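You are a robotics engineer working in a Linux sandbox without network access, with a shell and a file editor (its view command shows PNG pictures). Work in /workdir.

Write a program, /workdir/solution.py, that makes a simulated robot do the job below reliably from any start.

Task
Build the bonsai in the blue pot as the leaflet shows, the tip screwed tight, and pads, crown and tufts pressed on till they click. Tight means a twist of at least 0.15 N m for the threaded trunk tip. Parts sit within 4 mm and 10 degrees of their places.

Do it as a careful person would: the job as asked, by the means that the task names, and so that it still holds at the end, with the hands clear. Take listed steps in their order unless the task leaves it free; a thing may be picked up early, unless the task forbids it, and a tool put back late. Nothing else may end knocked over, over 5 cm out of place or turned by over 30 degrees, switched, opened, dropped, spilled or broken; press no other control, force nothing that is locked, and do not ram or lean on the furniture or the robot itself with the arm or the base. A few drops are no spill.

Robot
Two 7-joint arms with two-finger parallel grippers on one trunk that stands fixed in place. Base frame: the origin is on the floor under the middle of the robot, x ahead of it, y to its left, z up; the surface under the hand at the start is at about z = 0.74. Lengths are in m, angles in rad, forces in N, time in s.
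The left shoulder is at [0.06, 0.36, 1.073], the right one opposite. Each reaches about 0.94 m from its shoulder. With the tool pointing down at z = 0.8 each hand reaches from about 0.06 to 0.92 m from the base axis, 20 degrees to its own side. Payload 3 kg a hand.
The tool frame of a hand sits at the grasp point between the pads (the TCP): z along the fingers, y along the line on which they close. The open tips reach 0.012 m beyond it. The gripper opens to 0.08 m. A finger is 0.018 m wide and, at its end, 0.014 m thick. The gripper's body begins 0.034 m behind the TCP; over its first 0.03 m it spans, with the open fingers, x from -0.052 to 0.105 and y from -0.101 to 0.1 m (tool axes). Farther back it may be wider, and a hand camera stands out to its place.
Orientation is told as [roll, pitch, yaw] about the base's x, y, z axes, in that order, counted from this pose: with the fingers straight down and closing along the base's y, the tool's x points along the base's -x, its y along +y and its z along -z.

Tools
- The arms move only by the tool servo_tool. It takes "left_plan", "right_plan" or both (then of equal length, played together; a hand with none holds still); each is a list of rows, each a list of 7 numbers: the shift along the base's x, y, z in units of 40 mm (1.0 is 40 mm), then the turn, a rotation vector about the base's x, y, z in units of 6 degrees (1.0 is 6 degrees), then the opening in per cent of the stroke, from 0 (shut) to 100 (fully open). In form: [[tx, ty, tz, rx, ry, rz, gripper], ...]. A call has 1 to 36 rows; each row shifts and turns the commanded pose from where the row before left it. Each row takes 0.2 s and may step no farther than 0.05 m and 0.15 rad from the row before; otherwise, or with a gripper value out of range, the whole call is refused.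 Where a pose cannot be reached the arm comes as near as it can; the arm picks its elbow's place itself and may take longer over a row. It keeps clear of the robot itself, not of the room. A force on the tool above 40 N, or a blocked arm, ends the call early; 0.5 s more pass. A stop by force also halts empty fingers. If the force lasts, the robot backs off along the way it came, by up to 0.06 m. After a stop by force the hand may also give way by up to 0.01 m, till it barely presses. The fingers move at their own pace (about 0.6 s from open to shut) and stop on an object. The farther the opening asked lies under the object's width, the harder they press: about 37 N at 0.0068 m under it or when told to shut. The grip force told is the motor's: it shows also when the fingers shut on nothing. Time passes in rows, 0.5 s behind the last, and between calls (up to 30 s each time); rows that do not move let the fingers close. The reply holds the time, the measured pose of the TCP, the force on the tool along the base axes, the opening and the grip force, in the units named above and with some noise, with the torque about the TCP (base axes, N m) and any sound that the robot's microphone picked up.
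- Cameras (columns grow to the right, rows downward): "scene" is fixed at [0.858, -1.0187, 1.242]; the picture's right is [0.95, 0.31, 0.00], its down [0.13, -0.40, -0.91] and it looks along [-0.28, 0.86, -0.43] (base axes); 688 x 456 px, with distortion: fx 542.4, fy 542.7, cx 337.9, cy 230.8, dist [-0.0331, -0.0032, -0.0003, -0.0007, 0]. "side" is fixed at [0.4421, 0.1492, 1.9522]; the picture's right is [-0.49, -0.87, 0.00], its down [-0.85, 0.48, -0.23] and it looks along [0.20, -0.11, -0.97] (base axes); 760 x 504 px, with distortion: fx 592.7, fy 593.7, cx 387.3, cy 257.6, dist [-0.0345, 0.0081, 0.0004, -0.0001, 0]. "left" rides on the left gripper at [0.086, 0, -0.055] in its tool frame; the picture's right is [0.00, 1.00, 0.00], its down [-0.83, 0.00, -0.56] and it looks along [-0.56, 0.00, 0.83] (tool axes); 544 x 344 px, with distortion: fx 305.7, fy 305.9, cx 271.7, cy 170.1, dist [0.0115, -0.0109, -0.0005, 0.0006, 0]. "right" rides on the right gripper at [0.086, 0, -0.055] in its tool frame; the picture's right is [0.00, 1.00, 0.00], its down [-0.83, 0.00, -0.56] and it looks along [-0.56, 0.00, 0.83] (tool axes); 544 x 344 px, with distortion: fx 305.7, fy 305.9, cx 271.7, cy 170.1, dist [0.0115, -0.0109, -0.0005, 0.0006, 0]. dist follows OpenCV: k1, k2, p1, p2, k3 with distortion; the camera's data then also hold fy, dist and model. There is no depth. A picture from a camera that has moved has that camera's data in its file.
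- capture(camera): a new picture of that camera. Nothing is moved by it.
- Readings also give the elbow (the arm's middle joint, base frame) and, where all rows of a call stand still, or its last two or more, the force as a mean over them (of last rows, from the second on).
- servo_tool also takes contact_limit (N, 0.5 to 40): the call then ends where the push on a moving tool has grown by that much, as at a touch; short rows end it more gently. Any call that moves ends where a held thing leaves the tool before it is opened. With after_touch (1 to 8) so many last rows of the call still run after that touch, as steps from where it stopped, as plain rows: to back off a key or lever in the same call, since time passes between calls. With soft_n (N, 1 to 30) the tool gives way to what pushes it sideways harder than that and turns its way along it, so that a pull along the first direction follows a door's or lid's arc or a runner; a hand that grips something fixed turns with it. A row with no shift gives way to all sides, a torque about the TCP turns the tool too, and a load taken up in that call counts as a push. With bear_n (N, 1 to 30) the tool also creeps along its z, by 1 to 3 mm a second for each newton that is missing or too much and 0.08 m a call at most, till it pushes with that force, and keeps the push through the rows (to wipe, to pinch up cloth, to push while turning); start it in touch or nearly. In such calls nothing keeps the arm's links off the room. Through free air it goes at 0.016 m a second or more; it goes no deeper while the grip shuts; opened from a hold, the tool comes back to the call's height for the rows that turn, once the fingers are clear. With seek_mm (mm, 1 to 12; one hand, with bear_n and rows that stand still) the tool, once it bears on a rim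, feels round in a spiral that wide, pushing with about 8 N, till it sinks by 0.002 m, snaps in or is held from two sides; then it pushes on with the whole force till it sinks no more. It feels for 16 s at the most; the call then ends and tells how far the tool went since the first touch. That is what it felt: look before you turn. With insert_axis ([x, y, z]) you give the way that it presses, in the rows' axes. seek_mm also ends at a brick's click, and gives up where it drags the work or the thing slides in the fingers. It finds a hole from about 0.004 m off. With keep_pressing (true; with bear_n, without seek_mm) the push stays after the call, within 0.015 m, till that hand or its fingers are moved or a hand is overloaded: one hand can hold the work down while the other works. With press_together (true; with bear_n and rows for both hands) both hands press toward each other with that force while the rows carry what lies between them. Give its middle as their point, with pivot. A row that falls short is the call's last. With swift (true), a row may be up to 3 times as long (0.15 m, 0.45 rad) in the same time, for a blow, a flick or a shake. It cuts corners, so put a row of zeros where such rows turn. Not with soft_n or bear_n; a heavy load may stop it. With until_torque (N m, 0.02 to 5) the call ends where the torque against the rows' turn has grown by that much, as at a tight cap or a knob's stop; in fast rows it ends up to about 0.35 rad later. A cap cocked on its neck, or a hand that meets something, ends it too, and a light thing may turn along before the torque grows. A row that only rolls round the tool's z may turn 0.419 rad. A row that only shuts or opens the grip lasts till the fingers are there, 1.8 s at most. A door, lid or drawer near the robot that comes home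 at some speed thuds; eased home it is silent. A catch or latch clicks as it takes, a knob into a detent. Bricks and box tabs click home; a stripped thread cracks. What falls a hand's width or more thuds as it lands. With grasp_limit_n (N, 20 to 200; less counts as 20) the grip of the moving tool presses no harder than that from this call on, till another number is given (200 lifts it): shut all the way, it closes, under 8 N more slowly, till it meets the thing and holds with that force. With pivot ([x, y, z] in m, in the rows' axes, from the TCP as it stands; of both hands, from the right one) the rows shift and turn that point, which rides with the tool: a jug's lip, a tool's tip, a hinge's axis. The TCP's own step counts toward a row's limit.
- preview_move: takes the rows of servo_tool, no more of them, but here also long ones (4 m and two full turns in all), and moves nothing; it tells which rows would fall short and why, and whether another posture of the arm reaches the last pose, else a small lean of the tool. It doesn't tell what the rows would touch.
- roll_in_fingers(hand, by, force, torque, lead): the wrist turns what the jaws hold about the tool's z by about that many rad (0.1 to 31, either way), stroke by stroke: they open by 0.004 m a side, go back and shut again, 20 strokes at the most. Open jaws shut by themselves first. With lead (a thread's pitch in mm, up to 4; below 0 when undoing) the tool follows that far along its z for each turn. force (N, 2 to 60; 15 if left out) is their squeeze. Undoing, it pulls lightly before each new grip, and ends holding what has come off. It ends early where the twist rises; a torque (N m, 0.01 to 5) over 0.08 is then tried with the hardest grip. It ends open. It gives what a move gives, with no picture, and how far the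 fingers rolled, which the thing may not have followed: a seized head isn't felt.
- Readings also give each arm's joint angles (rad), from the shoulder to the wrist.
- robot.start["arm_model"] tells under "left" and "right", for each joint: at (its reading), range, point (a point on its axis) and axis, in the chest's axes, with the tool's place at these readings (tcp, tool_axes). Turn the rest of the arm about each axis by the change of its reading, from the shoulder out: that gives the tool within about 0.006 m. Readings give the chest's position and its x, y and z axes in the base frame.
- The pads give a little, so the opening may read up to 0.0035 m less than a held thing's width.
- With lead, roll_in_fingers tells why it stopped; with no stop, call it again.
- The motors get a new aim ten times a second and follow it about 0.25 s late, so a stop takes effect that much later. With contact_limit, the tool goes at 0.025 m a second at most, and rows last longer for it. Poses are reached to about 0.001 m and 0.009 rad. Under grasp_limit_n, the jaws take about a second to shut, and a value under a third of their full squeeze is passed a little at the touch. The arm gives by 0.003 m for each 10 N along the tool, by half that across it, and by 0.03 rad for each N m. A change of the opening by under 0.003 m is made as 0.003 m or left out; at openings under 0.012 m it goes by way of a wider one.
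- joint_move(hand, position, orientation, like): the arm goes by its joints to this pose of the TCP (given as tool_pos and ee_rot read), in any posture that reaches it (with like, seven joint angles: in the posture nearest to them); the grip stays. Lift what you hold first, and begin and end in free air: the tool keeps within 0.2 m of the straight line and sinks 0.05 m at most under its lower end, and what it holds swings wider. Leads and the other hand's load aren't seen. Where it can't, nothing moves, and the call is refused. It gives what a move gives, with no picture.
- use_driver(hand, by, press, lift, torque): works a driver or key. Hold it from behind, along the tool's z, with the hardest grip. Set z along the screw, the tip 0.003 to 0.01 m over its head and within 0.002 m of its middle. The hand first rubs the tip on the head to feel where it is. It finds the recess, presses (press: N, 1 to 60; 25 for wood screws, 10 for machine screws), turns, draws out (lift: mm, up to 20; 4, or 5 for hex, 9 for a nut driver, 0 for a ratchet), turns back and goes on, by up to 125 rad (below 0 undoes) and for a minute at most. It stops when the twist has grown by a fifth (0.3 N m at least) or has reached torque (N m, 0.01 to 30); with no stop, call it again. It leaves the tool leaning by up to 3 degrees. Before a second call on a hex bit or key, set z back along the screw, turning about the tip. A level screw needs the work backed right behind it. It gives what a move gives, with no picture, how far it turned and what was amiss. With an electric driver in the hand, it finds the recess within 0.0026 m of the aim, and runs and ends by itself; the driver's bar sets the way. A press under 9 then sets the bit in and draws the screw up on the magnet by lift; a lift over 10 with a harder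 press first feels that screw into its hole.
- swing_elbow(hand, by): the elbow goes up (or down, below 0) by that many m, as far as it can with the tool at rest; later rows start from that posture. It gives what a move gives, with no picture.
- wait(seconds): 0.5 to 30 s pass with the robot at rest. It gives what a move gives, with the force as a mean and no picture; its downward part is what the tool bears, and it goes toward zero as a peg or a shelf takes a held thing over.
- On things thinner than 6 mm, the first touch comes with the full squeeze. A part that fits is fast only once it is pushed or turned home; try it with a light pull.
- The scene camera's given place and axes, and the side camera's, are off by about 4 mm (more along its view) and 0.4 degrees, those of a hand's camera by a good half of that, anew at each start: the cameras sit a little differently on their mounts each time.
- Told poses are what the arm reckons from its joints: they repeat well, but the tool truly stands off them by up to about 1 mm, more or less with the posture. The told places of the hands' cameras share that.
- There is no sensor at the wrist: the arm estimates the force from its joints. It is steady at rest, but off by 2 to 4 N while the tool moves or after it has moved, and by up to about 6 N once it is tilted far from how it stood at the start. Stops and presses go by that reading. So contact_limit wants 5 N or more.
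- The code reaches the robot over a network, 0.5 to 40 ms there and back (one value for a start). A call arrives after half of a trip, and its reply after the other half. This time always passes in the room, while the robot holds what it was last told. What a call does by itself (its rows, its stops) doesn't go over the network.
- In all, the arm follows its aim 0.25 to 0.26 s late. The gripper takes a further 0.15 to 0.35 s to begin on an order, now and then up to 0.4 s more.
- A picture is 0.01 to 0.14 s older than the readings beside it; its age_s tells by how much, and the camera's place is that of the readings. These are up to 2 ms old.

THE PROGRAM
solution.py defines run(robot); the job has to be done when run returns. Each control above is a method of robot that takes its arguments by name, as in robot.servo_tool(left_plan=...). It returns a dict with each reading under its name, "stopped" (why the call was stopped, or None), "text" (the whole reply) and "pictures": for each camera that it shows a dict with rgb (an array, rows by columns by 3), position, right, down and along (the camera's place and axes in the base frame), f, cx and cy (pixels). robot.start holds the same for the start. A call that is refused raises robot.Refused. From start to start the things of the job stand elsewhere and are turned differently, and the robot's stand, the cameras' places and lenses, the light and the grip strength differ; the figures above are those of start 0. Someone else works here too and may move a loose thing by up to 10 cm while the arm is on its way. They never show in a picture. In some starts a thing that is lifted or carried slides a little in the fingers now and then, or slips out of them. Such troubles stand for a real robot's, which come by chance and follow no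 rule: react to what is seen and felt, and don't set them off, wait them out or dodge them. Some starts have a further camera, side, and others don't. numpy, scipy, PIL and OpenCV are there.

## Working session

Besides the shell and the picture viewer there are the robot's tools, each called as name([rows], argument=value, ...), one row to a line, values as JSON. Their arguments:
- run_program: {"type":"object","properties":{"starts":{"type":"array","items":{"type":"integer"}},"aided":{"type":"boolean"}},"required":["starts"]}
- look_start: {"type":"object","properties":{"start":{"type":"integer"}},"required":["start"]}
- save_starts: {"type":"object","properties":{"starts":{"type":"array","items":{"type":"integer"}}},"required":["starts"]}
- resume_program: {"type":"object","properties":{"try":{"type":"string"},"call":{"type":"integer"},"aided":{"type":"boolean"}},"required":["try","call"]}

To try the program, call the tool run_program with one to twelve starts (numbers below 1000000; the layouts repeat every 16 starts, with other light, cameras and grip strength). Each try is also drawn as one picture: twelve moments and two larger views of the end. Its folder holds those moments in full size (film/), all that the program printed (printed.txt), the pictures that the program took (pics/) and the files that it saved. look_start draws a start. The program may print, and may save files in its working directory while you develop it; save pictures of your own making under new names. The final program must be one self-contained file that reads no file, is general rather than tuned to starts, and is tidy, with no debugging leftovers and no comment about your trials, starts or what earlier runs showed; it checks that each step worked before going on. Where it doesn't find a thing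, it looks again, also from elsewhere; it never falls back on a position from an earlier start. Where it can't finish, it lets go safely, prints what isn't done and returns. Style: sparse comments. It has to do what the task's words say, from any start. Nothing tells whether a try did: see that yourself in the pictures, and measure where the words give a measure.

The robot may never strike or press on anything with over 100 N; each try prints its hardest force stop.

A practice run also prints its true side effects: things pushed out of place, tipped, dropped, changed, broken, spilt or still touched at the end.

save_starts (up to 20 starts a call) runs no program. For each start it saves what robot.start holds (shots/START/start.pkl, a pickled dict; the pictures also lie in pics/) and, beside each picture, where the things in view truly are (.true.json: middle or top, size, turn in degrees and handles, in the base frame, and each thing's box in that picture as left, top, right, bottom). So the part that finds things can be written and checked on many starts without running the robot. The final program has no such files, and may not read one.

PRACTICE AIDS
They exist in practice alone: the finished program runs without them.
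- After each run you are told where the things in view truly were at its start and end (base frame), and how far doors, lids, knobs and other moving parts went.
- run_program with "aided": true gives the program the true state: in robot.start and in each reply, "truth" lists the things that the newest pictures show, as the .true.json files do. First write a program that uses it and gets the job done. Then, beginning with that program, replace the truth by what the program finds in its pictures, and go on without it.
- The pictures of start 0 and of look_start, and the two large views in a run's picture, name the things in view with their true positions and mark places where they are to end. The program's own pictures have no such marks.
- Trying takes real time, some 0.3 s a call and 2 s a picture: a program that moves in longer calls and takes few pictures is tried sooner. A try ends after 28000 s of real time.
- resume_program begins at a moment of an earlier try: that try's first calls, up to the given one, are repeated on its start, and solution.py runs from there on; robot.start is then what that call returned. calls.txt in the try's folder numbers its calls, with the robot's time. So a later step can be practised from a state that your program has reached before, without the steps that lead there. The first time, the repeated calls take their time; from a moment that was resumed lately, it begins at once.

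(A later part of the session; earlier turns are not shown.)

```bash
cd /workdir; cat src/a_base.py src/b_models.py src/c_view.py
```

```text
"""Builds the cloud bonsai kit with two arms, guided by the hand cameras."""
from collections import Counter
from copy import copy
from functools import cache, cached_property
from itertools import chain, combinations, product

import cv2
import numpy as np
from scipy.interpolate import CubicSpline
from scipy.optimize import linear_sum_assignment
from scipy.spatial import ConvexHull
from scipy.spatial.distance import cdist
from scipy.spatial.transform import Rotation

MM = 1e-3
UP = np.array([0.0, 0.0, 1.0])
DOWNWARD = np.diag([-1.0, 1.0, -1.0])
HANDS = ("left", "right")


# ---------------------------------------------------------------- geometry

def unit(v):
    v = np.asarray(v, float)
    return v / np.maximum(np.linalg.norm(v, axis=-1, keepdims=True), 1e-12)


def norm(v):
    return float(np.linalg.norm(v))


def turn(rotvec):
    return cv2.Rodrigues(np.asarray(rotvec, float))[0]


def rotvec(R):
    return Rotation.from_matrix(R).as_rotvec()


def yawed(angle):
    return turn(UP * angle)


def align(a, b):
    """The smallest turn that takes direction a to direction b."""
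    axis = np.cross(unit(a), unit(b))
    return turn(unit(axis) * np.arctan2(norm(axis), unit(a) @ unit(b)))


def pose(R=None, p=(0, 0, 0)):
    T = np.eye(4)
    T[:3, 3] = p
    if R is not None:
        T[:3, :3] = R
    return T


def inverse(T):
    return pose(T[:3, :3].T, -T[:3, :3].T @ T[:3, 3])


def apply(T, points):
    return np.asarray(points, float) @ T[:3, :3].T + T[:3, 3]


def shifted(T, by):
    return pose(T[:3, :3], T[:3, 3] + by)


def nudged(T, step):
    """T shifted by step[:3] and turned about its origin by step[3:]."""
    return pose(turn(step[3:]) @ T[:3, :3], T[:3, 3] + step[:3])


def swung(T, centre, angle):
    """T turned about the upright through a point."""
    return pose(yawed(angle), centre - yawed(angle) @ centre) @ T


def difference(A, B):
    """The shift and turn that take pose B to pose A."""
    return np.r_[A[:3, 3] - B[:3, 3], rotvec(A[:3, :3] @ B[:3, :3].T)]


def untwisted(T, like):
    """T with its turn about its own z taken from `like`."""
    return pose(align(like[:3, 2], T[:3, 2]) @ like[:3, :3], T[:3, 3])


def facing(place, yaw=0.0, pitch=0.0):
    """A tool pose, in degrees from straight down; a negative pitch lifts the camera's side."""
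    return pose(yawed(np.radians(yaw)) @ turn([0, -np.radians(pitch), 0]) @ DOWNWARD, place)


def heading(v):
    return float(np.arctan2(v[1], v[0]))


def tilt_of(T):
    return float(np.arccos(np.clip(T[2, 2], -1, 1)))


def ring(x, y, z, r, n=16):
    a = np.arange(n) * 2 * np.pi / n
    return np.c_[x + r * np.cos(a), y + r * np.sin(a), np.full(n, z)]


YAWS = np.array([pose(yawed(yaw)) for yaw in np.radians(np.arange(0, 360, 10))])


# ---------------------------------------------------------------- the kit (mm; built parts share the pot's axes)

BARK, DISC, HOLE, PEG, RIM, IN_MOSS, STEEL, LEAF, BLOSSOM, STONE, FOOT, FINGER, BLANK = range(1, 14)
# The mix of red, green and blue in which a material stands out; all zero means any contrast.
MATERIALS = {m: np.array(mix, float) for m, mix in {
    BARK: (0.8, -1.5, -0.2), DISC: (0.4, 0.3, 0.4), HOLE: (-0.4, -0.3, -0.4), PEG: (-1.5, 1.5, 0),
    RIM: (0, -1, 1), IN_MOSS: (0, -1, 1), STEEL: (0, 0, 0), LEAF: (-0.6, 0, -0.2), BLOSSOM: (0.5, -1, 0),
    STONE: (0, 0, 0), FOOT: (0, 0, 0), FINGER: (-0.33, -0.33, -0.33)}.items()}
# How far a material's contour strays from its model, in mm.
ROUGHNESS = np.array([1, 0.7, 0.1, 0.1, 0.2, 0.5, 0.2, 0.3, 1.5, 1.5, 0.8, 0.2, 0.2, 1]) * MM
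COVERS = [(DISC, BARK), (HOLE, DISC), (PEG, BARK), (STEEL, IN_MOSS), (STEEL, RIM), (PEG, IN_MOSS), (STEEL, DISC),
          (STEEL, HOLE), (STEEL, BARK)]

SECTION_HEIGHT, SECTION_PITCH = 25.5, 26.0
PEG_FOOT, PEG_LENGTH = 28.0, 9.0
# foot and top as (x, y, radius), the coloured disc's radius, and each twig's nodes up to its peg
SECTIONS = {
    "red": ((0, 0, 20.9), (-4, 0, 18.8), 16.65,
            [[(-21, 4, 13.5), (-50, 6, 11), (-72, 25, 10.6), (-85, 32, 19), (-88, 33, 25)],
             [(-21, 4, 13.5), (-51, 7, 10.6), (-82, -14.6, 9), (-99, -24, 18), (-104, -25, 25)]]),
    "yellow": ((-4, 0, 18.9), (4, -1, 17.4), 15.28,
               [[(17, 1, 13), (52, -3, 10.5), (82, -15.5, 9.3), (100, -21.5, 17.5), (104, -22, 25)],
                [(17, -1, 13), (48, -3.5, 10.8), (69.7, 22.5, 9.6), (81.5, 33, 18.4), (86, 34, 25)]]),
    "blue": ((4, -1, 17.7), (2, 3, 16.1), 13.85,
             [[(0, 13, 13), (5, 39, 10.7), (18.7, 59, 9.7), (26, 71.3, 17.5), (27, 74, 25)],
              [(1, 13, 13), (4, 39, 10.2), (-19, 56, 9.2), (-29.7, 66.5, 17.5), (-30, 70, 25)]]),
    "white": ((2, 3, 16.1), (-3, 0, 14.8), 12.55,
              [[(-11, -1, 13), (-32, 0.2, 10.5), (-44, -4.6, 10.5), (-54, -7.4, 17.2), (-56, -8, 25)]]),
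    "orange": ((-3, 0, 14.9), (0, 0, 13.1), 10.83,
               [[(11, -1, 12.7), (26, -8.6, 12), (43, -7.7, 12), (49.3, -6.8, 18), (52, -8, 25)]]),
}
POT_HALF = (105, 70)
MOSS, RIM_TOP, STUMP_TOP, ROD_TOP, STUD_TOP = 43.5, 47.0, 57.5, 186.0, 198.7
ROD = (-8, 16)
HOLLOW_DEPTH = 6.0
HOLLOWS = {"large rock": (66, -34, 16.7), "medium rock": (74, 28, 13.65), "small rock": (-72, -36, 10.65)}
TUFT_PEGS = [(24, -40, 46.3), (-36, -40, 46.3)]
# (height, radius) pairs of the round parts
PROFILES = {
    "large rock": [(0, 15), (10, 15.5), (18, 16.7), (28, 14.3), (36, 9), (40, 3)],
    "medium rock": [(0, 12), (8, 12.3), (14, 13.5), (22, 11.5), (28, 7.3), (31, 2.3)],
    "small rock": [(0, 9), (7, 9.3), (12, 10.8), (18, 9.5), (23.5, 6), (26, 2)],
    "tuft": [(0, 9.6), (5.4, 13.9), (10.7, 14.1), (17.2, 11.6), (21.4, 4.9)],
    "pad": [(0, 21), (6, 25.9), (12, 25.3), (19, 20.9), (23.9, 7)],
    "crown": [(0, 23), (7, 29), (15, 29), (25, 23), (32, 8)],
    "tip": [(0, 13), (15.2, 12.8), (26.2, 7.2), (30, 4)],
}
LEAFY = ("tuft", "pad", "crown")
TIP_PEG_FOOT = 30.0
LEAFLET_WIDTH = 0.42
# the pegs and rests on the wooden board, from its middle
BOARD_PEGS = [(-98, -99), (-98, -4), (-98, 96), (57, -85), (57, 96)]
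BOARD_RESTS = [(-61, -105), (-49, -10), (-49, 90)]


class Model:
    """A body as convex pieces, each a material and its corner points; higher pieces cover lower ones."""

    def __init__(self, pieces):
        pieces = sorted(pieces, key=lambda piece: piece[1][:, 2].max())
        self.points = np.vstack([points for _, points in pieces]) * MM
        ends = np.cumsum([0] + [len(points) for _, points in pieces])
        self.pieces = [(m, np.arange(ends[i], ends[i + 1])) for i, (m, _) in enumerate(pieces)]

    def bodies(self, T):
        return [apply(T, self.points[index]) for _, index in self.pieces]


def box(x0, x1, y0, y1, z0, z1):
    return np.array([[x, y, z] for x in (x0, x1) for y in (y0, y1) for z in (z0, z1)], float)


def lathe(x, y, profile, n=16):
    return np.vstack([ring(x, y, z, r, n) for z, r in profile])


def twig_line(nodes, n=12):
    line = CubicSpline(np.linspace(0, 1, len(nodes)), nodes, bc_type="natural")(np.linspace(0, 1, n + 1))
    return line, np.linspace(5.8, 2.8, n + 1)


def twig_pieces(nodes):
    line, radii = twig_line(nodes)
    along = unit(np.gradient(line, axis=0))
    side = unit(np.cross(UP, line[-1] - line[0]))
    side = unit(side - along * (along @ side)[:, None])
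    circle = ring(0, 0, 0, 1, 12)
    rings = line[:, None] + radii[:, None, None] * (side[:, None] * circle[:, :1]
                                                    + np.cross(along, side)[:, None] * circle[:, 1:2])
    return [(BARK, np.vstack(rings[i:i + 2])) for i in range(len(line) - 1)]


def peg_pieces(x, y, z):
    return [(BARK, lathe(x, y, [(z - 3.3, 5.9), (z, 5.9)])),
            (PEG, lathe(x, y, [(z, 2.04), (z + PEG_LENGTH - 1.1, 2.04), (z + PEG_LENGTH - 0.1, 1.04)], 12))]


def section_pieces(name):
    foot, top, disc, twigs = SECTIONS[name]
    h = SECTION_HEIGHT
    pieces = [(BARK, np.vstack([ring(foot[0], foot[1], 0, foot[2]), ring(top[0], top[1], h - 0.1, top[2])])),
              (DISC, ring(top[0], top[1], h, disc, 32))]
    pieces.append((HOLE, box(-4.11, 4.11, -4.11, 4.11, h + 0.02, h + 0.02)))
    for nodes in twigs:
        pieces += twig_pieces(nodes) + peg_pieces(*nodes[-1][:2], PEG_FOOT)
    return pieces


def rod_pieces(above):
    x, y = ROD
    return [(STEEL, box(x - 4, x + 4, y - 4, y + 4, above, ROD_TOP)),
            (STEEL, lathe(x, y, [(ROD_TOP, 2.9), (STUD_TOP - 1, 2.9), (STUD_TOP, 1.9)]))]


def tray_pieces():
    (x, y), wall, rim = POT_HALF, 5.8, RIM_TOP
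    pieces = []
    for s in (-1, 1):
        pieces.append((RIM, np.vstack([box(12 - x, x - 12, s * (y - wall), s * (y - wall), MOSS, rim),
                                       box(12 - x, x - 12, s * y, s * y, rim, rim)])))
        pieces.append((RIM, np.vstack([box(s * (x - wall), s * (x - wall), 12 - y, y - 12, MOSS, rim),
                                       box(s * x, s * x, 12 - y, y - 12, rim, rim)])))
        pieces += [(BLANK, box(s * (x - 14), s * (x + 2), t * (y - 14), t * (y + 2), MOSS, rim + 1)) for t in (-1, 1)]
    pieces += [(IN_MOSS, ring(hx, hy, MOSS, r, 32)) for hx, hy, r in HOLLOWS.values()]
    for px, py, pz in TUFT_PEGS:
        pieces += [(IN_MOSS, lathe(px, py, [(MOSS, 5.75), (pz, 5.75)])),
                   (BLANK, lathe(px, py, [(pz, 2), (pz + PEG_LENGTH, 2)]))]
    return pieces + [(IN_MOSS, lathe(*ROD, [(MOSS, 28.5), (STUMP_TOP, 20.9)]))]


def part_pieces(kind):
    if kind in SECTIONS:
        return section_pieces(kind)
    if kind == "tip":
        return [(BARK, lathe(0, 0, PROFILES[kind][:3])), (BARK, lathe(0, 0, PROFILES[kind][2:]))] + peg_pieces(
            0, 0, TIP_PEG_FOOT)
    material = STONE if kind in HOLLOWS else BLOSSOM if kind == "tuft" else LEAF
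    return [(material, lathe(0, 0, PROFILES[kind], 24))]


def foot_model(rock):
    """A rock's round foot; its uneven body only hides things."""
    radius = HOLLOWS[rock][2]
    body = [(8, radius + 1)] + [(z, r + 1.5) for z, r in PROFILES[rock][2:]]
    return Model([(FOOT, lathe(0, 0, [(1, radius - 0.55), (7, radius + 0.45)], 48)), (BLANK, lathe(0, 0, body, 24))])


def finger_pieces(width):
    """Both fingers in the tool frame, in m."""
    pieces = []
    for s in (-1, 1):
        inner = s * width / 2 / MM
        tip = box(-9.5, 9.5, inner, inner + s * 15, -10, 12)
        shank = np.vstack([box(-10, 10, inner + s * 4, inner + s * 15, -10, -10),
                           box(-11, 11, inner + s * 14, inner + s * 27, -50, -26)])
        pieces += [tip * MM, shank * MM]
    return pieces


def finger_model(width):
    """The fingers' edges that their own camera sees against the table."""
    y, pieces = width / 2 / MM, []
    for s in (-1, 1):
        pieces += [(FINGER, box(8.61, 8.61, s * (y + 1), s * (y + 9.61), -6.05, 9.27)),
                   (FINGER, box(-8.61, 8.61, s * (y + 1), s * (y + 8.38), -6.05, -6.05)),
                   (BLANK, box(-10, 10, s * (y - 2), s * (y + 2.5), -9, 11))]
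    return Model(pieces)


def balls_at(points, radius):
    points = np.reshape(points, (-1, 3))
    return np.c_[points, np.broadcast_to(radius, len(points))]


def spaced(corners, step):
    """Points along the line through the corners."""
    corners = np.asarray(corners, float)
    run = np.r_[0, np.cumsum(np.linalg.norm(np.diff(corners, axis=0), axis=1))]
    at = np.linspace(0, run[-1], int(run[-1] / step) + 2)
    return np.column_stack([np.interp(at, run, column) for column in corners.T])


def shell_balls(x, y, profile):
    rings = [ring(x, y, z - 2, max(r - 2, 0), int(r) + 1) for z, r in spaced([*profile, (profile[-1][0], 0)], 7)]
    return balls_at(np.vstack(rings), 3)


def peg_balls(x, y, z):
    return np.array([[x, y, z - 3, 6], [x, y, z + 3, 2.5], [x, y, z + PEG_LENGTH - 2, 2.5]])


def twig_balls(name):
    return np.vstack([balls for nodes in SECTIONS[name][3]
                      for balls in (balls_at(*twig_line(nodes, 18)), peg_balls(*nodes[-1][:2], PEG_FOOT))]) * MM


def part_balls(kind):
    if kind in SECTIONS:
        foot, top = SECTIONS[kind][:2]
        body = [shell_balls(*foot[:2], [(3, foot[2]), (10, foot[2])]),
                shell_balls(*top[:2], [(17, top[2]), (SECTION_HEIGHT, top[2])])]
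        return np.vstack([np.vstack(body) * MM, twig_balls(kind)])
    pegs = [peg_balls(0, 0, TIP_PEG_FOOT)] if kind == "tip" else []
    return np.vstack([shell_balls(0, 0, PROFILES[kind]), *pegs]) * MM


def pot_balls():
    x, y = np.array(POT_HALF) - 3
    walls = [spaced([(x, y, z), (-x, y, z), (-x, -y, z), (x, -y, z), (x, y, z)], 8) for z in (14, 29, RIM_TOP - 3)]
    moss = [spaced([(9 - x, row, MOSS - 3), (x - 9, row, MOSS - 3)], 13) for row in np.arange(9 - y, y, 13)]
    return np.vstack([balls_at(np.vstack(walls + moss), 3.3), shell_balls(*ROD, [(MOSS, 28.5), (STUMP_TOP, 21)]),
                      balls_at(spaced([(*ROD, STUMP_TOP), (*ROD, ROD_TOP - 4)], 4), 5.4),
                      balls_at(spaced([(*ROD, ROD_TOP), (*ROD, STUD_TOP - 2.5)], 3), 3.2),
                      *(peg_balls(*peg) for peg in TUFT_PEGS)]) * MM


def board_balls():
    pegs = [[x, y, z, 3.5] for x, y in BOARD_PEGS for z in (2, 7)]
    rests = [[x + dx, y + dy, 2, 3.5] for x, y in BOARD_RESTS for dx in (-2, 2) for dy in (-9, -3, 3, 9)]
    return np.array(pegs + rests) * MM


class Step:
    """One part's place in the pot's frame, how far above it the part enters, and the section that bears it."""

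    def __init__(self, kind, place, entry, on=None):
        self.kind, self.place, self.entry, self.on = kind, pose(None, np.array(place) * MM), entry * MM, on
        self.name = kind + " section" * (kind in SECTIONS) + (f" on the {on.name}" if on else "")
        self.askew = 0.0  # a section's turn within its play on the rod

    @property
    def seat(self):
        return swung(self.place, np.r_[ROD, 0] * MM, (self.on or self).askew)


def leaflet_steps():
    rocks = [Step(kind, (x, y, MOSS - HOLLOW_DEPTH), HOLLOW_DEPTH) for kind, (x, y, _) in HOLLOWS.items()]
    tufts = [Step("tuft", peg, PEG_LENGTH) for peg in TUFT_PEGS]
    levels = STUMP_TOP + SECTION_PITCH * np.arange(len(SECTIONS) + 1)
    trunk = [Step(name, (*ROD, z), STUD_TOP - z) for name, z in zip([*SECTIONS, "tip"], levels)]
    pads = [Step("pad", (*np.add(ROD, nodes[-1][:2]), z + PEG_FOOT), PEG_LENGTH, section)
            for section, z in zip(trunk[:-1], levels) for nodes in SECTIONS[section.kind][3]]
    return rocks + tufts + trunk + pads + [Step("crown", (*ROD, levels[-1] + TIP_PEG_FOOT), PEG_LENGTH, trunk[-1])]


KINDS = [*SECTIONS, *PROFILES]
MODELS = {kind: Model(part_pieces(kind)) for kind in KINDS}
BARE_MODELS = {name: Model([piece for piece in section_pieces(name) if piece[0] in (BARK, PEG)]) for name in SECTIONS}
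BALLS = {kind: part_balls(kind) for kind in KINDS}
POT_BALLS = pot_balls()


# ---------------------------------------------------------------- pictures and edge fitting

MOUNT_SPREAD = np.array([0.003, 0.003, 0.003, 0.005, 0.005, 0.005, 0.0015])


def ramp(x, low, high):
    return np.clip((x - low) / (high - low), 0, 1)


def stone_colour(view, red, blue, bright):
    """Greyer than the table round about, and not in deep shade."""
    around = [cv2.resize(cv2.medianBlur(np.uint8(np.clip(x[::3, ::3], 0, 255)), 31), x.shape[::-1]).astype(np.float32)
              for x in (blue * 250 + 128, bright * 150)]
    greyer = blue - np.maximum((around[0] - 128) / 250, -0.02)
    return ramp(greyer, 0.02, 0.06) * ramp(np.abs(red), 0.16, 0.1) * ramp(bright * 150 / (around[1] + 1), 0.55, 0.75)


COLOURS = {
    "table": lambda view, r, b, v: ramp(np.abs(r), 0.2, 0.12) * ramp(np.abs(b - 0.06), 0.26, 0.18) * ramp(v, 0.5, 0.65),
    "board": lambda view, r, b, v: ramp(np.abs(r - 0.2), 0.2, 0.14) * ramp(np.abs(b + 0.4), 0.28, 0.22) * ramp(v, 0.5, 0.65),
    "rim": lambda view, r, b, v: ramp(b - r, 0.15, 0.4) * ramp(r, 0, -0.1),
    "leaf": lambda view, r, b, v: ramp(r, -0.12, -0.26) * ramp(b, 0, -0.12),
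    "lime": lambda view, r, b, v: ramp(r, -0.12, -0.26) * ramp(b - r, -0.05, -0.3),
    "pad": lambda view, r, b, v: view.layer("leaf") * (1 - view.layer("lime")),
    "tuft": lambda view, r, b, v: ramp(r, 0.22, 0.38) * ramp(b, 0.16, 0.27),
    "bark": lambda view, r, b, v: ramp(v, 0.68, 0.48) * ramp(r - b, 0.05, 0.17) * ramp(r, 0, 0.1),
    "red": lambda view, r, b, v: ramp(r, 0.6, 0.8) * ramp(np.abs(b), 0.27, 0.17) * ramp(v, 0.35, 0.5),
    "yellow": lambda view, r, b, v: ramp(b, -0.55, -0.75) * ramp(np.abs(r - 0.05), 0.25, 0.15) * ramp(v, 0.45, 0.6),
    "blue": lambda view, r, b, v: ramp(b, 0.3, 0.48) * ramp(r, -0.15, -0.28) * ramp(v, 0.4, 0.55),
    "orange": lambda view, r, b, v: ramp(r, 0.33, 0.48) * ramp(b, -0.25, -0.42) * ramp(v, 0.45, 0.6),
    "white": lambda view, r, b, v: ramp(np.abs(r + 0.02), 0.18, 0.1) * ramp(b, -0.02, 0.06) * ramp(v, 0.6, 0.9),
    "stone": stone_colour,
}


class View:
    """A picture with its camera; `mount` is the hand's shared correction of the told camera pose."""

    def __init__(self, picture, mount, gain, tool, width, load=None):
        self.rgb = cv2.GaussianBlur(np.asarray(picture["rgb"], np.float32), (0, 0), 0.6)
        self.size = np.array(self.rgb.shape[1::-1])
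        axes = np.array([picture[k] for k in ("right", "down", "along")], float).T
        self.told = pose(Rotation.from_matrix(axes).as_matrix(), picture["position"])
        self.told_focal = np.array([picture["f"], picture.get("fy", picture["f"])], float)
        self.centre = np.array([picture["cx"], picture["cy"]], float)
        self.dist = np.array(picture.get("dist", np.zeros(5)), float)
        self.mount, self.gain, self.tool, self.width, self.load = mount, gain, tool, width, load
        self.layers = {}

    @property
    def camera(self):
        return self.told @ nudged(np.eye(4), self.mount[:6])

    @property
    def focal(self):
        return self.told_focal * (1 + self.mount[6])

    def local(self, points):
        camera = self.camera
        return (np.asarray(points, float) - camera[:3, 3]) @ camera[:3, :3]

    def project(self, points):
        q = self.local(points)
        z = np.maximum(q[..., 2], 1e-3)
        x, y = q[..., 0] / z, q[..., 1] / z
        k1, k2, p1, p2, k3 = self.dist
        r2 = np.minimum(x * x + y * y, 1.5)
        k = 1 + r2 * (k1 + r2 * (k2 + r2 * k3))
        xy = np.stack([x * k + 2 * p1 * x * y + p2 * (r2 + 2 * x * x),
                       y * k + 2 * p2 * x * y + p1 * (r2 + 2 * y * y)], -1)
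        return xy * self.focal + self.centre

    def rays(self, pixels):
        matrix = np.array([[self.focal[0], 0, self.centre[0]], [0, self.focal[1], self.centre[1]], [0, 0, 1]])
        xy = cv2.undistortPoints(np.asarray(pixels, float).reshape(-1, 1, 2), matrix, self.dist).reshape(-1, 2)
        return unit(np.c_[xy, np.ones(len(xy))] @ self.camera[:3, :3].T)

    def at_height(self, pixels, z):
        rays, eye = self.rays(pixels), self.camera[:3, 3]
        return eye + rays * ((z - eye[2]) / np.minimum(rays[:, 2], -0.05))[:, None]

    def inside(self, uv, margin=2):
        return np.all((uv >= margin) & (uv <= self.size - 1 - margin), -1)

    def sample(self, uv, image=None):
        image = self.rgb if image is None else image
        grid = np.asarray(uv, np.float32).reshape(len(uv), -1, 2)
        values = cv2.remap(image, grid, None, cv2.INTER_LINEAR, borderMode=cv2.BORDER_REPLICATE)
        return values.reshape(uv.shape[:-1] + image.shape[2:])

    def paint(self, canvas, points, value):
        if np.all(self.local(points)[:, 2] > 0.005):
            corners = np.clip(self.project(points), -3000, 3000).astype(np.float32)
            cv2.fillConvexPoly(canvas, np.int32(cv2.convexHull(corners) * 16), value, shift=4)

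    @cached_property
    def colour(self):
        """Redness, blueness and brightness, all against the table's."""
        rgb = self.rgb * np.float32(self.gain) + 0.03
        return np.log(rgb[..., 0] / rgb[..., 1]), np.log(rgb[..., 2] / rgb[..., 1]), rgb.max(-1)

    def layer(self, name):
        """How well each pixel has the named colour, from 0 to 1."""
        if name not in self.layers:
            self.layers[name] = COLOURS[name](self, *self.colour)
        return self.layers[name]

    def mask(self, bodies=()):
        """The pixels behind the hand's own fingers, what they hold, and the given convex bodies."""
        bodies = [*bodies, *(apply(self.tool, piece) for piece in finger_pieces(self.width))]
        if self.load is not None:
            kind, hold = self.load
            bodies += MODELS[kind].bodies(self.tool @ hold)
        mask = np.zeros(self.rgb.shape[:2], np.uint8)
        for body in bodies:
            self.paint(mask, body, 1)
        return cv2.dilate(mask, np.ones((9, 9), np.uint8)) > 0

    def from_tool(self):
        """The same picture in the tool's frame, with the load unmasked."""
        view = copy(self)
        view.told, view.tool, view.load = inverse(self.tool) @ self.told, np.eye(4), None
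        return view


def outline(view, model, T, hidden=None, spacing=2.5):
    """Visible contour samples of a model: (corner a, corner b, blend, image normal, material)."""
    world = apply(T, model.points)
    uv = view.project(world)
    ahead = view.local(world)[:, 2] > 0.005
    layer = np.zeros(view.rgb.shape[:2], np.uint8)
    found = []
    for material, index in model.pieces:
        if not ahead[index].all() or np.abs(uv[index]).max() > 3000:
            continue
        hull = index[cv2.convexHull(uv[index].astype(np.float32), returnPoints=False).ravel()]
        cv2.fillConvexPoly(layer, np.int32(uv[hull] * 16), material, shift=4)
        if material == BLANK:
            continue
        after = np.roll(hull, -1)
        side = uv[after] - uv[hull]
        length = np.linalg.norm(side, axis=1) + 1e-9
        ends = np.cumsum(length)
        along = np.arange(spacing / 2, ends[-1], spacing)
        k = np.searchsorted(ends, along)
        normal = side[k, ::-1] / length[k, None] * [1, -1]
        found.append((hull[k], after[k], 1 - (ends[k] - along) / length[k], normal, np.full(len(k), material)))
    if not found:
        return None
    a, b, blend, normal, material = (np.concatenate(x) for x in zip(*found))
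    at = uv[a] + (uv[b] - uv[a]) * blend[:, None]
    keep = view.inside(at, 4)
    inner, outer = (np.int32(np.clip(at + normal * s, 0, view.size - 1) + 0.5) for s in (-1.5, 2))
    keep &= (layer[inner[:, 1], inner[:, 0]] == material) & (layer[outer[:, 1], outer[:, 0]] != material)
    beyond = layer[outer[:, 1], outer[:, 0]]
    keep &= beyond != BLANK
    for covering, covered in COVERS:
        keep &= (material != covered) | (beyond != covering)
    if hidden is not None:
        keep &= ~hidden[inner[:, 1], inner[:, 0]] & ~hidden[outer[:, 1], outer[:, 0]]
    return tuple(x[keep] for x in (a, b, blend, normal, material)) if keep.any() else None


def edge_strength(view, at, normal, material, offsets):
    """How much like the material's border the picture looks at each offset along the normals."""
    steps = np.r_[offsets[0] - 1, offsets[0] - 0.5, offsets, offsets[-1] + 0.5, offsets[-1] + 1]
    line = at[:, None] + normal[:, None] * steps[:, None]
    across = normal[:, None, ::-1] * [1, -1]
    colour = sum(view.sample(line + across * k) for k in (-1, 0, 1)) / 3
    change = colour[:, :-4] - colour[:, 4:]
    level = (colour[:, :-4] + colour[:, 4:]).mean(-1) / 2 + 25
    strength = np.zeros(change.shape[:2])
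    for m in np.unique(material):
        rows, mix = material == m, MATERIALS[m]
        strength[rows] = change[rows] @ mix if np.any(mix) else np.linalg.norm(change[rows], axis=-1) * 0.6
    return strength, level


def find_edges(view, at, normal, material, reach):
    """The nearest clear border along each normal: (pixels, weights)."""
    offsets = np.arange(-reach, reach + 0.1, 0.5)
    strength, level = edge_strength(view, at, normal, material, offsets)
    peak = (strength[:, 1:-1] >= strength[:, :-2]) & (strength[:, 1:-1] > strength[:, 2:])
    contrast = (strength / level)[:, 1:-1]
    merit = peak * np.clip(contrast, 0, 0.5) * np.exp(-0.5 * (offsets[1:-1] / (0.7 * reach)) ** 2)
    best, rows = merit.argmax(1), np.arange(len(at))
    low, mid, high = (strength[rows, best + k] for k in range(3))
    offset = offsets[best + 1] + 0.25 * (high - low) / np.maximum(2 * mid - low - high, 1e-6)
    weight = (merit[rows, best] > 0) * np.clip((contrast[rows, best] - 0.03) / 0.12, 0, 1)
    return at + normal * np.where(weight > 0, offset, 0)[:, None], weight


class Fit:
    """A fitted pose, and for each contour sample its material and whether it was seen."""

    def __init__(self, T, material=(), seen=(), latest=0):
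        self.T, self.material, self.seen, self.latest = T, np.array(material), np.array(seen), latest

    def share(self, *materials):
        seen = self.seen[np.isin(self.material, materials)] if materials else self.seen
        return float(seen.mean()) if len(seen) else 0.0

    def belied(self, least):
        """Whether the latest picture should show the contour but shows less than that share of it."""
        return self.latest > 15 and self.seen[-self.latest:].mean() < least


def fit_pose(model, start, views, spread, reaches=(6, 4, 3, 2), hidden=None, mounts=(), fingers=False):
    """Slides the model's contours onto the pictures' edges.

    spread is the doubt about the start (shift, turn); `mounts` are refined too, if asked with the fingers' help."""
    T = start
    hidden = hidden or [view.mask() for view in views]
    spread = np.concatenate([spread] + [MOUNT_SPREAD] * len(mounts))
    for reach in reaches:
        blocks = [edge_equations(view, model, T, mask, reach, mounts) for view, mask in zip(views, hidden)]
        blocks += [edge_equations(view.from_tool(), finger_model(view.width), None, None, reach, mounts)
                   for view in views if fingers]
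        blocks = [block for block in blocks if block is not None]
        if not blocks:
            return Fit(T)
        J, miss, weight, noise, material = (np.concatenate(x) for x in zip(*blocks))
        offset = np.concatenate([difference(T, start), *mounts])
        step = np.zeros(len(spread))
        for _ in range(5):
            w = (weight / noise) ** 2 / (1 + ((miss + J @ step) / np.maximum(noise, reach / 4)) ** 2) / 4
            step = -np.linalg.solve((J.T * w) @ J + np.diag(spread ** -2), (J.T * w) @ miss + offset / spread ** 2)
        T = nudged(T, step[:6])
        for i, mount in enumerate(mounts):
            mount += step[6 + 7 * i:13 + 7 * i]
    return Fit(T, material, (weight > 0.2) & (np.abs(miss + J @ step) < 1.5 * noise), len(blocks[-1][0]))


def edge_equations(view, model, T, hidden, reach, mounts):
    """Per contour sample: its miss's derivatives, the miss, its weight, noise and material. No T: a fixed model."""
    steps, T = ([], np.eye(4)) if T is None else (np.eye(6) * 1e-5, T)
    samples = outline(view, model, T, hidden)
    if samples is None:
        return None
    a, b, blend, normal, material = samples
    local = model.points[a] + (model.points[b] - model.points[a]) * blend[:, None]
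    at = view.project(apply(T, local))
    noise = np.hypot(0.4, ROUGHNESS[material] * view.focal[0] / view.local(apply(T, local))[:, 2])
    edge, weight = find_edges(view, at, normal, material, max(reach, np.round(2 * np.median(noise))))
    J = np.zeros((len(at), 6 + 7 * len(mounts)))
    for i, step in enumerate(steps):
        J[:, i] = ((view.project(apply(nudged(T, step), local)) - at) * normal).sum(1) / 1e-5
    for k, mount in enumerate(mounts):
        for i in range(7 if mount is view.mount else 0):
            mount[i] += 1e-5
            J[:, 6 + 7 * k + i] = ((view.project(apply(T, local)) - at) * normal).sum(1) / 1e-5
            mount[i] -= 1e-5
    return J, ((at - edge) * normal).sum(1), weight, noise, material
```

```bash
cd /workdir; cat src/d_arm.py src/e_hand.py
```

```text
# ---------------------------------------------------------------- reach and clearance

class Chain:
    """An arm's kinematics, for many postures at once."""

    def __init__(self, model, chest):
        self.at, self.range = np.array(model["at"]), np.array(model["range"])
        self.axis = unit(np.array(model["axis"]) @ chest[:3, :3].T)
        self.point = apply(chest, model["point"])
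        self.tool = chest @ pose(Rotation.from_matrix(np.array(model["tool_axes"]).T).as_matrix(), model["tcp"])
        shoulder, elbow, wrist = self.point[[1, 3, 5]]
        self.wrist, self.span = apply(inverse(self.tool), wrist), norm(elbow - shoulder) + norm(wrist - elbow)

    def within_reach(self, goals):
        """A quick test: whether the stretched arm is long enough."""
        shoulder = np.einsum("nji,nj->ni", goals[:, :3, :3], self.point[1] - goals[:, :3, 3])
        aside = np.linalg.norm(shoulder[:, :2], axis=1) - norm(self.wrist[:2])
        return np.hypot(aside, shoulder[:, 2] - self.wrist[2]) < self.span

    def forward(self, q):
        """Tool poses, and each joint's axis and a point on it."""
        T = np.tile(np.eye(4), (len(q), 1, 1))
        axes, points, step = np.zeros((len(q), 7, 3)), np.zeros((len(q), 7, 3)), T.copy()
        for j, (axis, point) in enumerate(zip(self.axis, self.point)):
            axes[:, j], points[:, j] = T[:, :3, :3] @ axis, T[:, :3, :3] @ point + T[:, :3, 3]
            step[:, :3, :3] = Rotation.from_rotvec(np.outer(q[:, j] - self.at[j], axis)).as_matrix()
            step[:, :3, 3] = point - step[:, :3, :3] @ point
            T = T @ step
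        return T @ self.tool, axes, points

    def solve(self, goals, seed=None):
        """Postures for the goals with the elbow up, and how far each keeps from the joints' ends (below 0: missed)."""
        low, high = self.range.T
        q = np.tile(self.at if seed is None else seed, (len(goals), 1))
        for _ in range(30):
            T, axes, points = self.forward(q)
            spin = Rotation.from_matrix(goals[:, :3, :3] @ T[:, :3, :3].transpose(0, 2, 1)).as_rotvec()
            miss = np.c_[goals[:, :3, 3] - T[:, :3, 3], 0.3 * spin]
            J = np.concatenate([np.cross(axes, T[:, None, :3, 3] - points), 0.3 * axes], -1)
            drift = -q * [0, 0, 0.3, 0, 0.05, 0, 0]
            rest = miss - np.einsum("nji,nj->ni", J, drift)
            step = drift + (J @ np.linalg.solve(J.transpose(0, 2, 1) @ J + 4e-4 * np.eye(6), rest[..., None]))[..., 0]
            q = q + step / np.maximum(np.abs(step[:, :6]).max(1, keepdims=True) / 0.35, 1)
            q[:, :6] = np.clip(q[:, :6], low[:6] + [0, 0, 0, STRAIGHT, 0, 0], high[:6])
        middle = (low[6] + high[6]) / 2
        q[:, 6] = (q[:, 6] - middle + np.pi) % (2 * np.pi) - np.pi + middle
        slack = np.minimum(q - low - [0, 0, 0, STRAIGHT, 0, 0, 0], high - q).min(1)
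        missed = np.linalg.norm(miss, axis=1)
        return np.clip(q, low, high), np.where(missed < 0.002, slack, -missed)

    def links(self, q, swivel):
        """Balls that cover the wrist and the forearm, which may stand that far turned about the tool."""
        _, axes, points = self.forward(q)
        wrist, elbow, inward = points[:, 5], points[:, 3], -np.sign(self.point[1, 1]) * axes[:, 5]
        centres = np.stack([wrist + (elbow - wrist) * along + inward * aside for along, aside in FOREARM], 1)
        swing = np.cross(axes[:, 6, None], centres - points[:, 6, None]) * swivel
        centres = np.hstack([centres - swing, centres, centres + swing])
        return np.dstack([centres, np.full(centres.shape[:2], 0.057)])


FOREARM = [(0, 0), (0.25, 0), (0.5, 0), (0.75, 0), (0, 0.07), (0.17, 0.07), (0.35, 0.05)]  # share of its length, m inward
STRAIGHT = 0.42  # the elbow's reading, above its lower end, at full stretch
# The hand in the tool frame, as boxes (x0, x1, y0, y1, z0, z1) with a rounding radius, in mm.
HAND_BOXES = [(-20, 20, -101, 101, -45, -34, 0), (-27, 27, -102, 102, -60, -45, 0), (-32, 32, -103, 103, -107, -60, 0),
              (-53, -28, -16, 16, -85, -44, 0), (73, 106, -16, 16, -86, -50, 0), (28, 55, -8, 8, -102, -78, 0),
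              (55, 80, -8, 8, -92, -68, 0), (-25, 25, -92, 92, -140, -107, 0), (0, 0, 0, 0, -215, -112, 46)]


def hand_boxes(width):
    """The middles, half sizes and radii of the fingers' and the hand's boxes."""
    y = width / 2 / MM
    fingers = [(-x, x, *sorted((s * (y + y0), s * (y + y1))), z0, z1, 0) for s in (-1, 1)
               for x, y0, y1, z0, z1 in ((9.5, 0, 15, -10, 12), (10, 4, 21, -20, -10), (11, 8, 27, -34, -20))]
    boxes = np.array(fingers + HAND_BOXES, float) * MM
    return (boxes[:, 1:6:2] + boxes[:, 0:6:2]) / 2, (boxes[:, 1:6:2] - boxes[:, 0:6:2]) / 2, boxes[:, 6]


def placed(T, balls):
    return np.c_[apply(T, balls[:, :3]), balls[:, 3]]


def hand_height(tools, width):
    """For each tool pose, the height of the hand's lowest point."""
    centre, half, radius = hand_boxes(width)
    up = tools[:, 2, :3]
    return (tools[:, 2, 3, None] + up @ centre.T - np.abs(up) @ half.T - radius).min(1)


def hand_gap(tools, width, balls):
    """For each tool pose, the least distance from the hand to the balls."""
    centre, half, radius = hand_boxes(width)
    gap = np.full(len(tools), 0.1)
    for i, T in enumerate(tools):
        local = (balls[:, :3] - T[:3, 3]) @ T[:3, :3]
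        near = np.all(np.abs(local - [0.026, 0, -0.125]) < np.array([0.12, 0.145, 0.18]) + balls[:, 3:], 1)
        if near.any():
            outside = np.abs(local[near, None] - centre) - half
            depth = np.linalg.norm(np.maximum(outside, 0), axis=-1) + np.minimum(outside.max(-1), 0)
            gap[i] = (depth - radius - balls[near, 3:]).min()
    return gap


def ball_gap(movers, balls):
    """For each set of moving balls, its least distance to the fixed ones."""
    if not len(balls):
        return np.full(len(movers), 0.1)
    return np.array([(cdist(m[:, :3], balls[:, :3]) - m[:, 3:] - balls[:, 3]).min() for m in movers])


# ---------------------------------------------------------------- one arm with its hand and camera

FAST, SLOW, CREEP = 0.04, 0.005, 0.002  # m a row
TOUCH = 8.0
OPEN = 0.08


class Trouble(Exception):
    """A step went wrong and has to be begun afresh."""


class Hand:
    def __init__(self, robot, name, readings):
        self.robot, self.name, self.readings = robot, name, readings
        chest = pose(np.array(robot.start["chest axes"]).T, robot.start["chest position"])
        self.chain = Chain(robot.start["arm_model"][name], chest)
        self.side = 1 if name == "left" else -1
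        self.home, self.off_limits = facing((0.33, self.side * 0.48, 1.08)), np.zeros((0, 4))
        self.mount, self.gain = np.zeros(7), np.ones(3)
        self.aim, self.opening = self.tool, OPEN
        self.part = self.hold = self.seen = None  # what is held, its pose in the tool frame, and as the camera has it
        self.gripped, self.clicked = 0.0, False
        self.camera = inverse(self.tool) @ self.view(robot.start["pictures"][name]).told

    @property
    def tool(self):
        R = Rotation.from_euler("xyz", self.readings[self.name + "_ee_rot"]).as_matrix()
        return pose(R @ DOWNWARD, self.readings[self.name + "_tool_pos"])

    @property
    def width(self):
        return self.readings[self.name + "_gripper_width"]

    @property
    def joints(self):
        return np.array(self.readings[self.name + "_joint angles"])

    @property
    def lost(self):
        return self.part is not None and self.width < max(self.gripped - 0.009, 0.002)

    def check_load(self):
        if self.lost:
            raise Trouble(f"the {self.part.kind} slipped out")

    def note(self, reply):
        self.readings.update(reply)
        self.clicked |= any(sound in str(reply.get("heard")) for sound in ("snap", "click"))
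        if reply["stopped"]:
            self.aim = self.tool
        if self.part is not None and "left the tool" in str(reply["stopped"]):
            self.gripped = np.inf
        return reply

    def play(self, steps, **options):
        rows = [[*map(float, d[:3] / 0.04), *map(float, np.degrees(d[3:]) / 6), float(100 * self.opening / OPEN)]
                for d in steps]
        for first in range(0, len(rows), 36):
            reply = self.note(self.robot.servo_tool(**{self.name + "_plan": rows[first:first + 36]}, **options))
            if reply["stopped"]:
                break
        return reply

    def follow(self, *legs, **options):
        """Goes straight from pose to pose; each leg is a pose and the length of its rows."""
        lag = difference(self.tool, self.aim)
        at, steps = nudged(self.aim, lag * (0.3 if norm(lag[:3]) < 0.002 else 1)), []
        for T, step in legs:
            d = difference(T, at)
            n = int(max(1, np.ceil(norm(d[:3]) / step), np.ceil(norm(d[3:]) / 0.14)))
            at, steps = T, steps + [d / n] * n
        self.aim = at
        return self.play(steps, **options)

    def go(self, T, step=FAST):
        self.go_through((T, step))

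    def go_through(self, *legs):
        stopped = self.follow(*legs)["stopped"]
        self.check_load()
        if stopped:
            raise Trouble(f"the {self.name} arm met something")

    def settle(self, T):
        for _ in range(3):
            self.go(T, 0.015)
            if norm(difference(self.tool, T)[:3]) < 0.0006:
                break

    def feel(self, T):
        """Goes to T slowly, ending at a touch; tells how far it stayed off."""
        way = T[:3, 3] - self.tool[:3, 3]
        near = [(shifted(T, -unit(way) * 0.014), SLOW)] if norm(way) > 0.018 else []
        self.follow(*near, (T, CREEP), contact_limit=TOUCH)
        return norm(T[:3, 3] - self.tool[:3, 3])

    def rise(self, by, step=0.015):
        self.go(shifted(self.tool, UP * by), step)

    def jaws(self, opening):
        self.opening = min(opening, OPEN)
        self.play([np.zeros(6)])

    def press(self, force, seek=0):
        """Bears straight down, feeling round for a hole if asked."""
        options = {"seek_mm": seek} if seek else {}
        self.play([np.zeros(6)] * (3 if seek else 7), bear_n=force, insert_axis=[0, 0, -1], **options)
        self.aim = self.tool

    def twist(self, torque, squeeze):
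        """Grips and turns clockwise a little; tells whether the twist grew to that torque."""
        self.opening = 0.0
        self.play([np.zeros(6)], grasp_limit_n=squeeze)
        reply = self.play([np.r_[0, 0, 0, -0.05 * UP]] * 14, until_torque=torque)
        self.aim = self.tool
        return "torque" in str(reply["stopped"])

    def turn_wrist(self, angle):
        """Turns the last joint to that reading."""
        by, axis = angle - self.joints[6], self.chain.forward(self.joints[None])[1][0, 6]
        rows = int(abs(by) / 0.14) + 1
        self.play([np.r_[0, 0, 0, axis * by / rows]] * rows)
        self.aim = self.tool

    def view(self, picture):
        return View(picture, self.mount, self.gain, self.tool, self.width, self.part and (self.part.kind, self.hold))

    def look(self):
        return self.view(self.robot.capture(camera=self.name)["pictures"][self.name])

    def parked_balls(self):
        """The parked hand and forearm as an obstacle to the other arm."""
        body = balls_at(apply(self.home, [[0.02, y, z] for y in (-0.06, 0.06) for z in (-0.04, -0.12)]), 0.09)
        return np.vstack([body, self.chain.links(self.chain.solve(self.home[None])[0], 0.1)[0]])

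    def rate(self, tools, width, balls, floor, top):
        """The cost of coming down on each pose from `top` above it: tight room, strained joints and a far reach count."""
        room, slack = np.full((2, len(tools)), 1.0)
        balls = np.vstack([balls, self.off_limits + [0, 0, 0, 0.03]])
        alive = np.flatnonzero((hand_height(tools, width) > floor + 0.0012) & self.chain.within_reach(tools))
        for rise in (0, top, *np.arange(0.012, top, 0.018)):
            poses = pose(None, UP * rise) @ tools[alive]
            room[alive] = np.minimum(room[alive], hand_gap(poses, width, balls) + 0.002 * (rise == 0))
            alive, poses = alive[room[alive] > 0.0028], poses[room[alive] > 0.0028]
            if len(alive) and rise in (0, top):
                postures, spare = self.chain.solve(poses)
                slack[alive] = np.minimum(slack[alive], spare)
                room[alive] = np.minimum(room[alive], self.arm_gap(postures, balls, floor, 0.15))
                alive = alive[(room[alive] > 0.0028) & (slack[alive] > 0.1)]
        cost = np.full(len(tools), np.inf)
        cost[alive] = (0.8 * ramp(room, 0.008, 0.003) + 0.1 * ramp(room, 0.03, 0) + 0.7 * ramp(slack, 0.5, 0.1)
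                       + ramp(-self.side * tools[:, 1, 3], 0.05, 0.4)
                       + ramp(np.abs(tools[:, 1, 3] - 0.25 * tools[:, 1, 2]), 0.6, 0.8))[alive]
        return cost

    def clears(self, tool, balls, floor):
        tools = np.array([tool, shifted(tool, UP * 0.02)])
        width = self.opening or self.width
        return hand_height(tools, width)[0] > floor and hand_gap(tools, width, balls).min() > -0.0005

    def fingertips(self):
        """Balls just beyond the ends of the fingers."""
        return balls_at(apply(self.tool, [[0, s * (self.width / 2 + 0.007), 0.012] for s in (-1, 1)]) - UP * 0.003, 0.004)

    def arm_gap(self, postures, balls, floor, swivel):
        links = self.chain.links(postures, swivel)
        return np.minimum(ball_gap(links, balls[balls[:, 2] > floor + 0.03]), links[..., 2].min(1) - floor - 0.09) - 0.005

    def travel(self, goal, balls, floor):
        """Goes up, across by the joints and down, no higher than it takes to keep clear."""
        best, width, balls = None, max(self.width, self.opening), np.vstack([balls, self.off_limits])
        for height in floor + np.arange(0.06, 0.45, 0.03):
            ends = np.array([shifted(T, UP * max(0, height - T[2, 3])) for T in (self.tool, goal)])
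            first, last = self.chain.solve(ends[:1], self.joints)[0], self.chain.solve(ends[1:])[0]
            postures = first + np.linspace(0, 1, int(np.abs(last - first).max() / 0.03) + 3)[:, None] * (last - first)
            tools = self.chain.forward(postures)[0]
            room = np.min([hand_gap(tools, width, balls), hand_height(tools, width) - floor,
                           self.arm_gap(postures, balls, floor, 0.3)], 0)
            if self.part is not None:
                load = np.array([placed(T @ self.hold, BALLS[self.part.kind]) for T in tools])
                room = np.minimum(room, np.minimum(ball_gap(load, balls), load[..., 2].min(1) - floor - 0.02))
            along = np.linalg.norm(tools[:, None, :3, 3] - ends[:, :3, 3], axis=-1).min(1)
            turned = np.minimum(*(np.abs(postures - q).max(1) for q in (first, last)))
            spare = (room - np.minimum(0.002 + 0.5 * along + 0.05 * turned, 0.022)).min()
            if best is None or spare > best[0]:
                best = spare, tools
            if spare > 0:
                break
        spare, tools = best
        if spare < -0.015:
            raise Trouble(f"no clear way for the {self.name} arm")
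        self.run_through(tools, goal)

    def raise_elbow(self):
        """Brings the elbow back up where the arm has drifted from the posture that its plans assume."""
        planned = self.chain.forward(self.chain.solve(self.tool[None])[0])[2][0, 3]
        for _ in range(3):
            off = planned - self.readings[self.name + "_elbow"]
            if norm(off) > 0.035 and off[2] > 0.003:
                self.note(self.robot.swing_elbow(hand=self.name, by=0.15))

    def run_through(self, tools, goal):
        way = [tools[0]]
        for T, after in zip(tools[1:], tools[2:]):
            d = difference(after, way[-1])
            if norm(d[:3]) > FAST or norm(d[3:]) > 0.14:
                way.append(T)
        self.go_through((way[0], 0.03), *((T, FAST) for T in way + [tools[-1]]))
        self.raise_elbow()
        if norm(difference(self.tool, goal)[:3]) > 0.002:
            self.go(goal, 0.025)
        miss = difference(self.tool, goal)
        if norm(miss[:3]) > 0.006 or norm(miss[3:]) > 0.05:
            raise Trouble(f"the {self.name} arm fell short")
```

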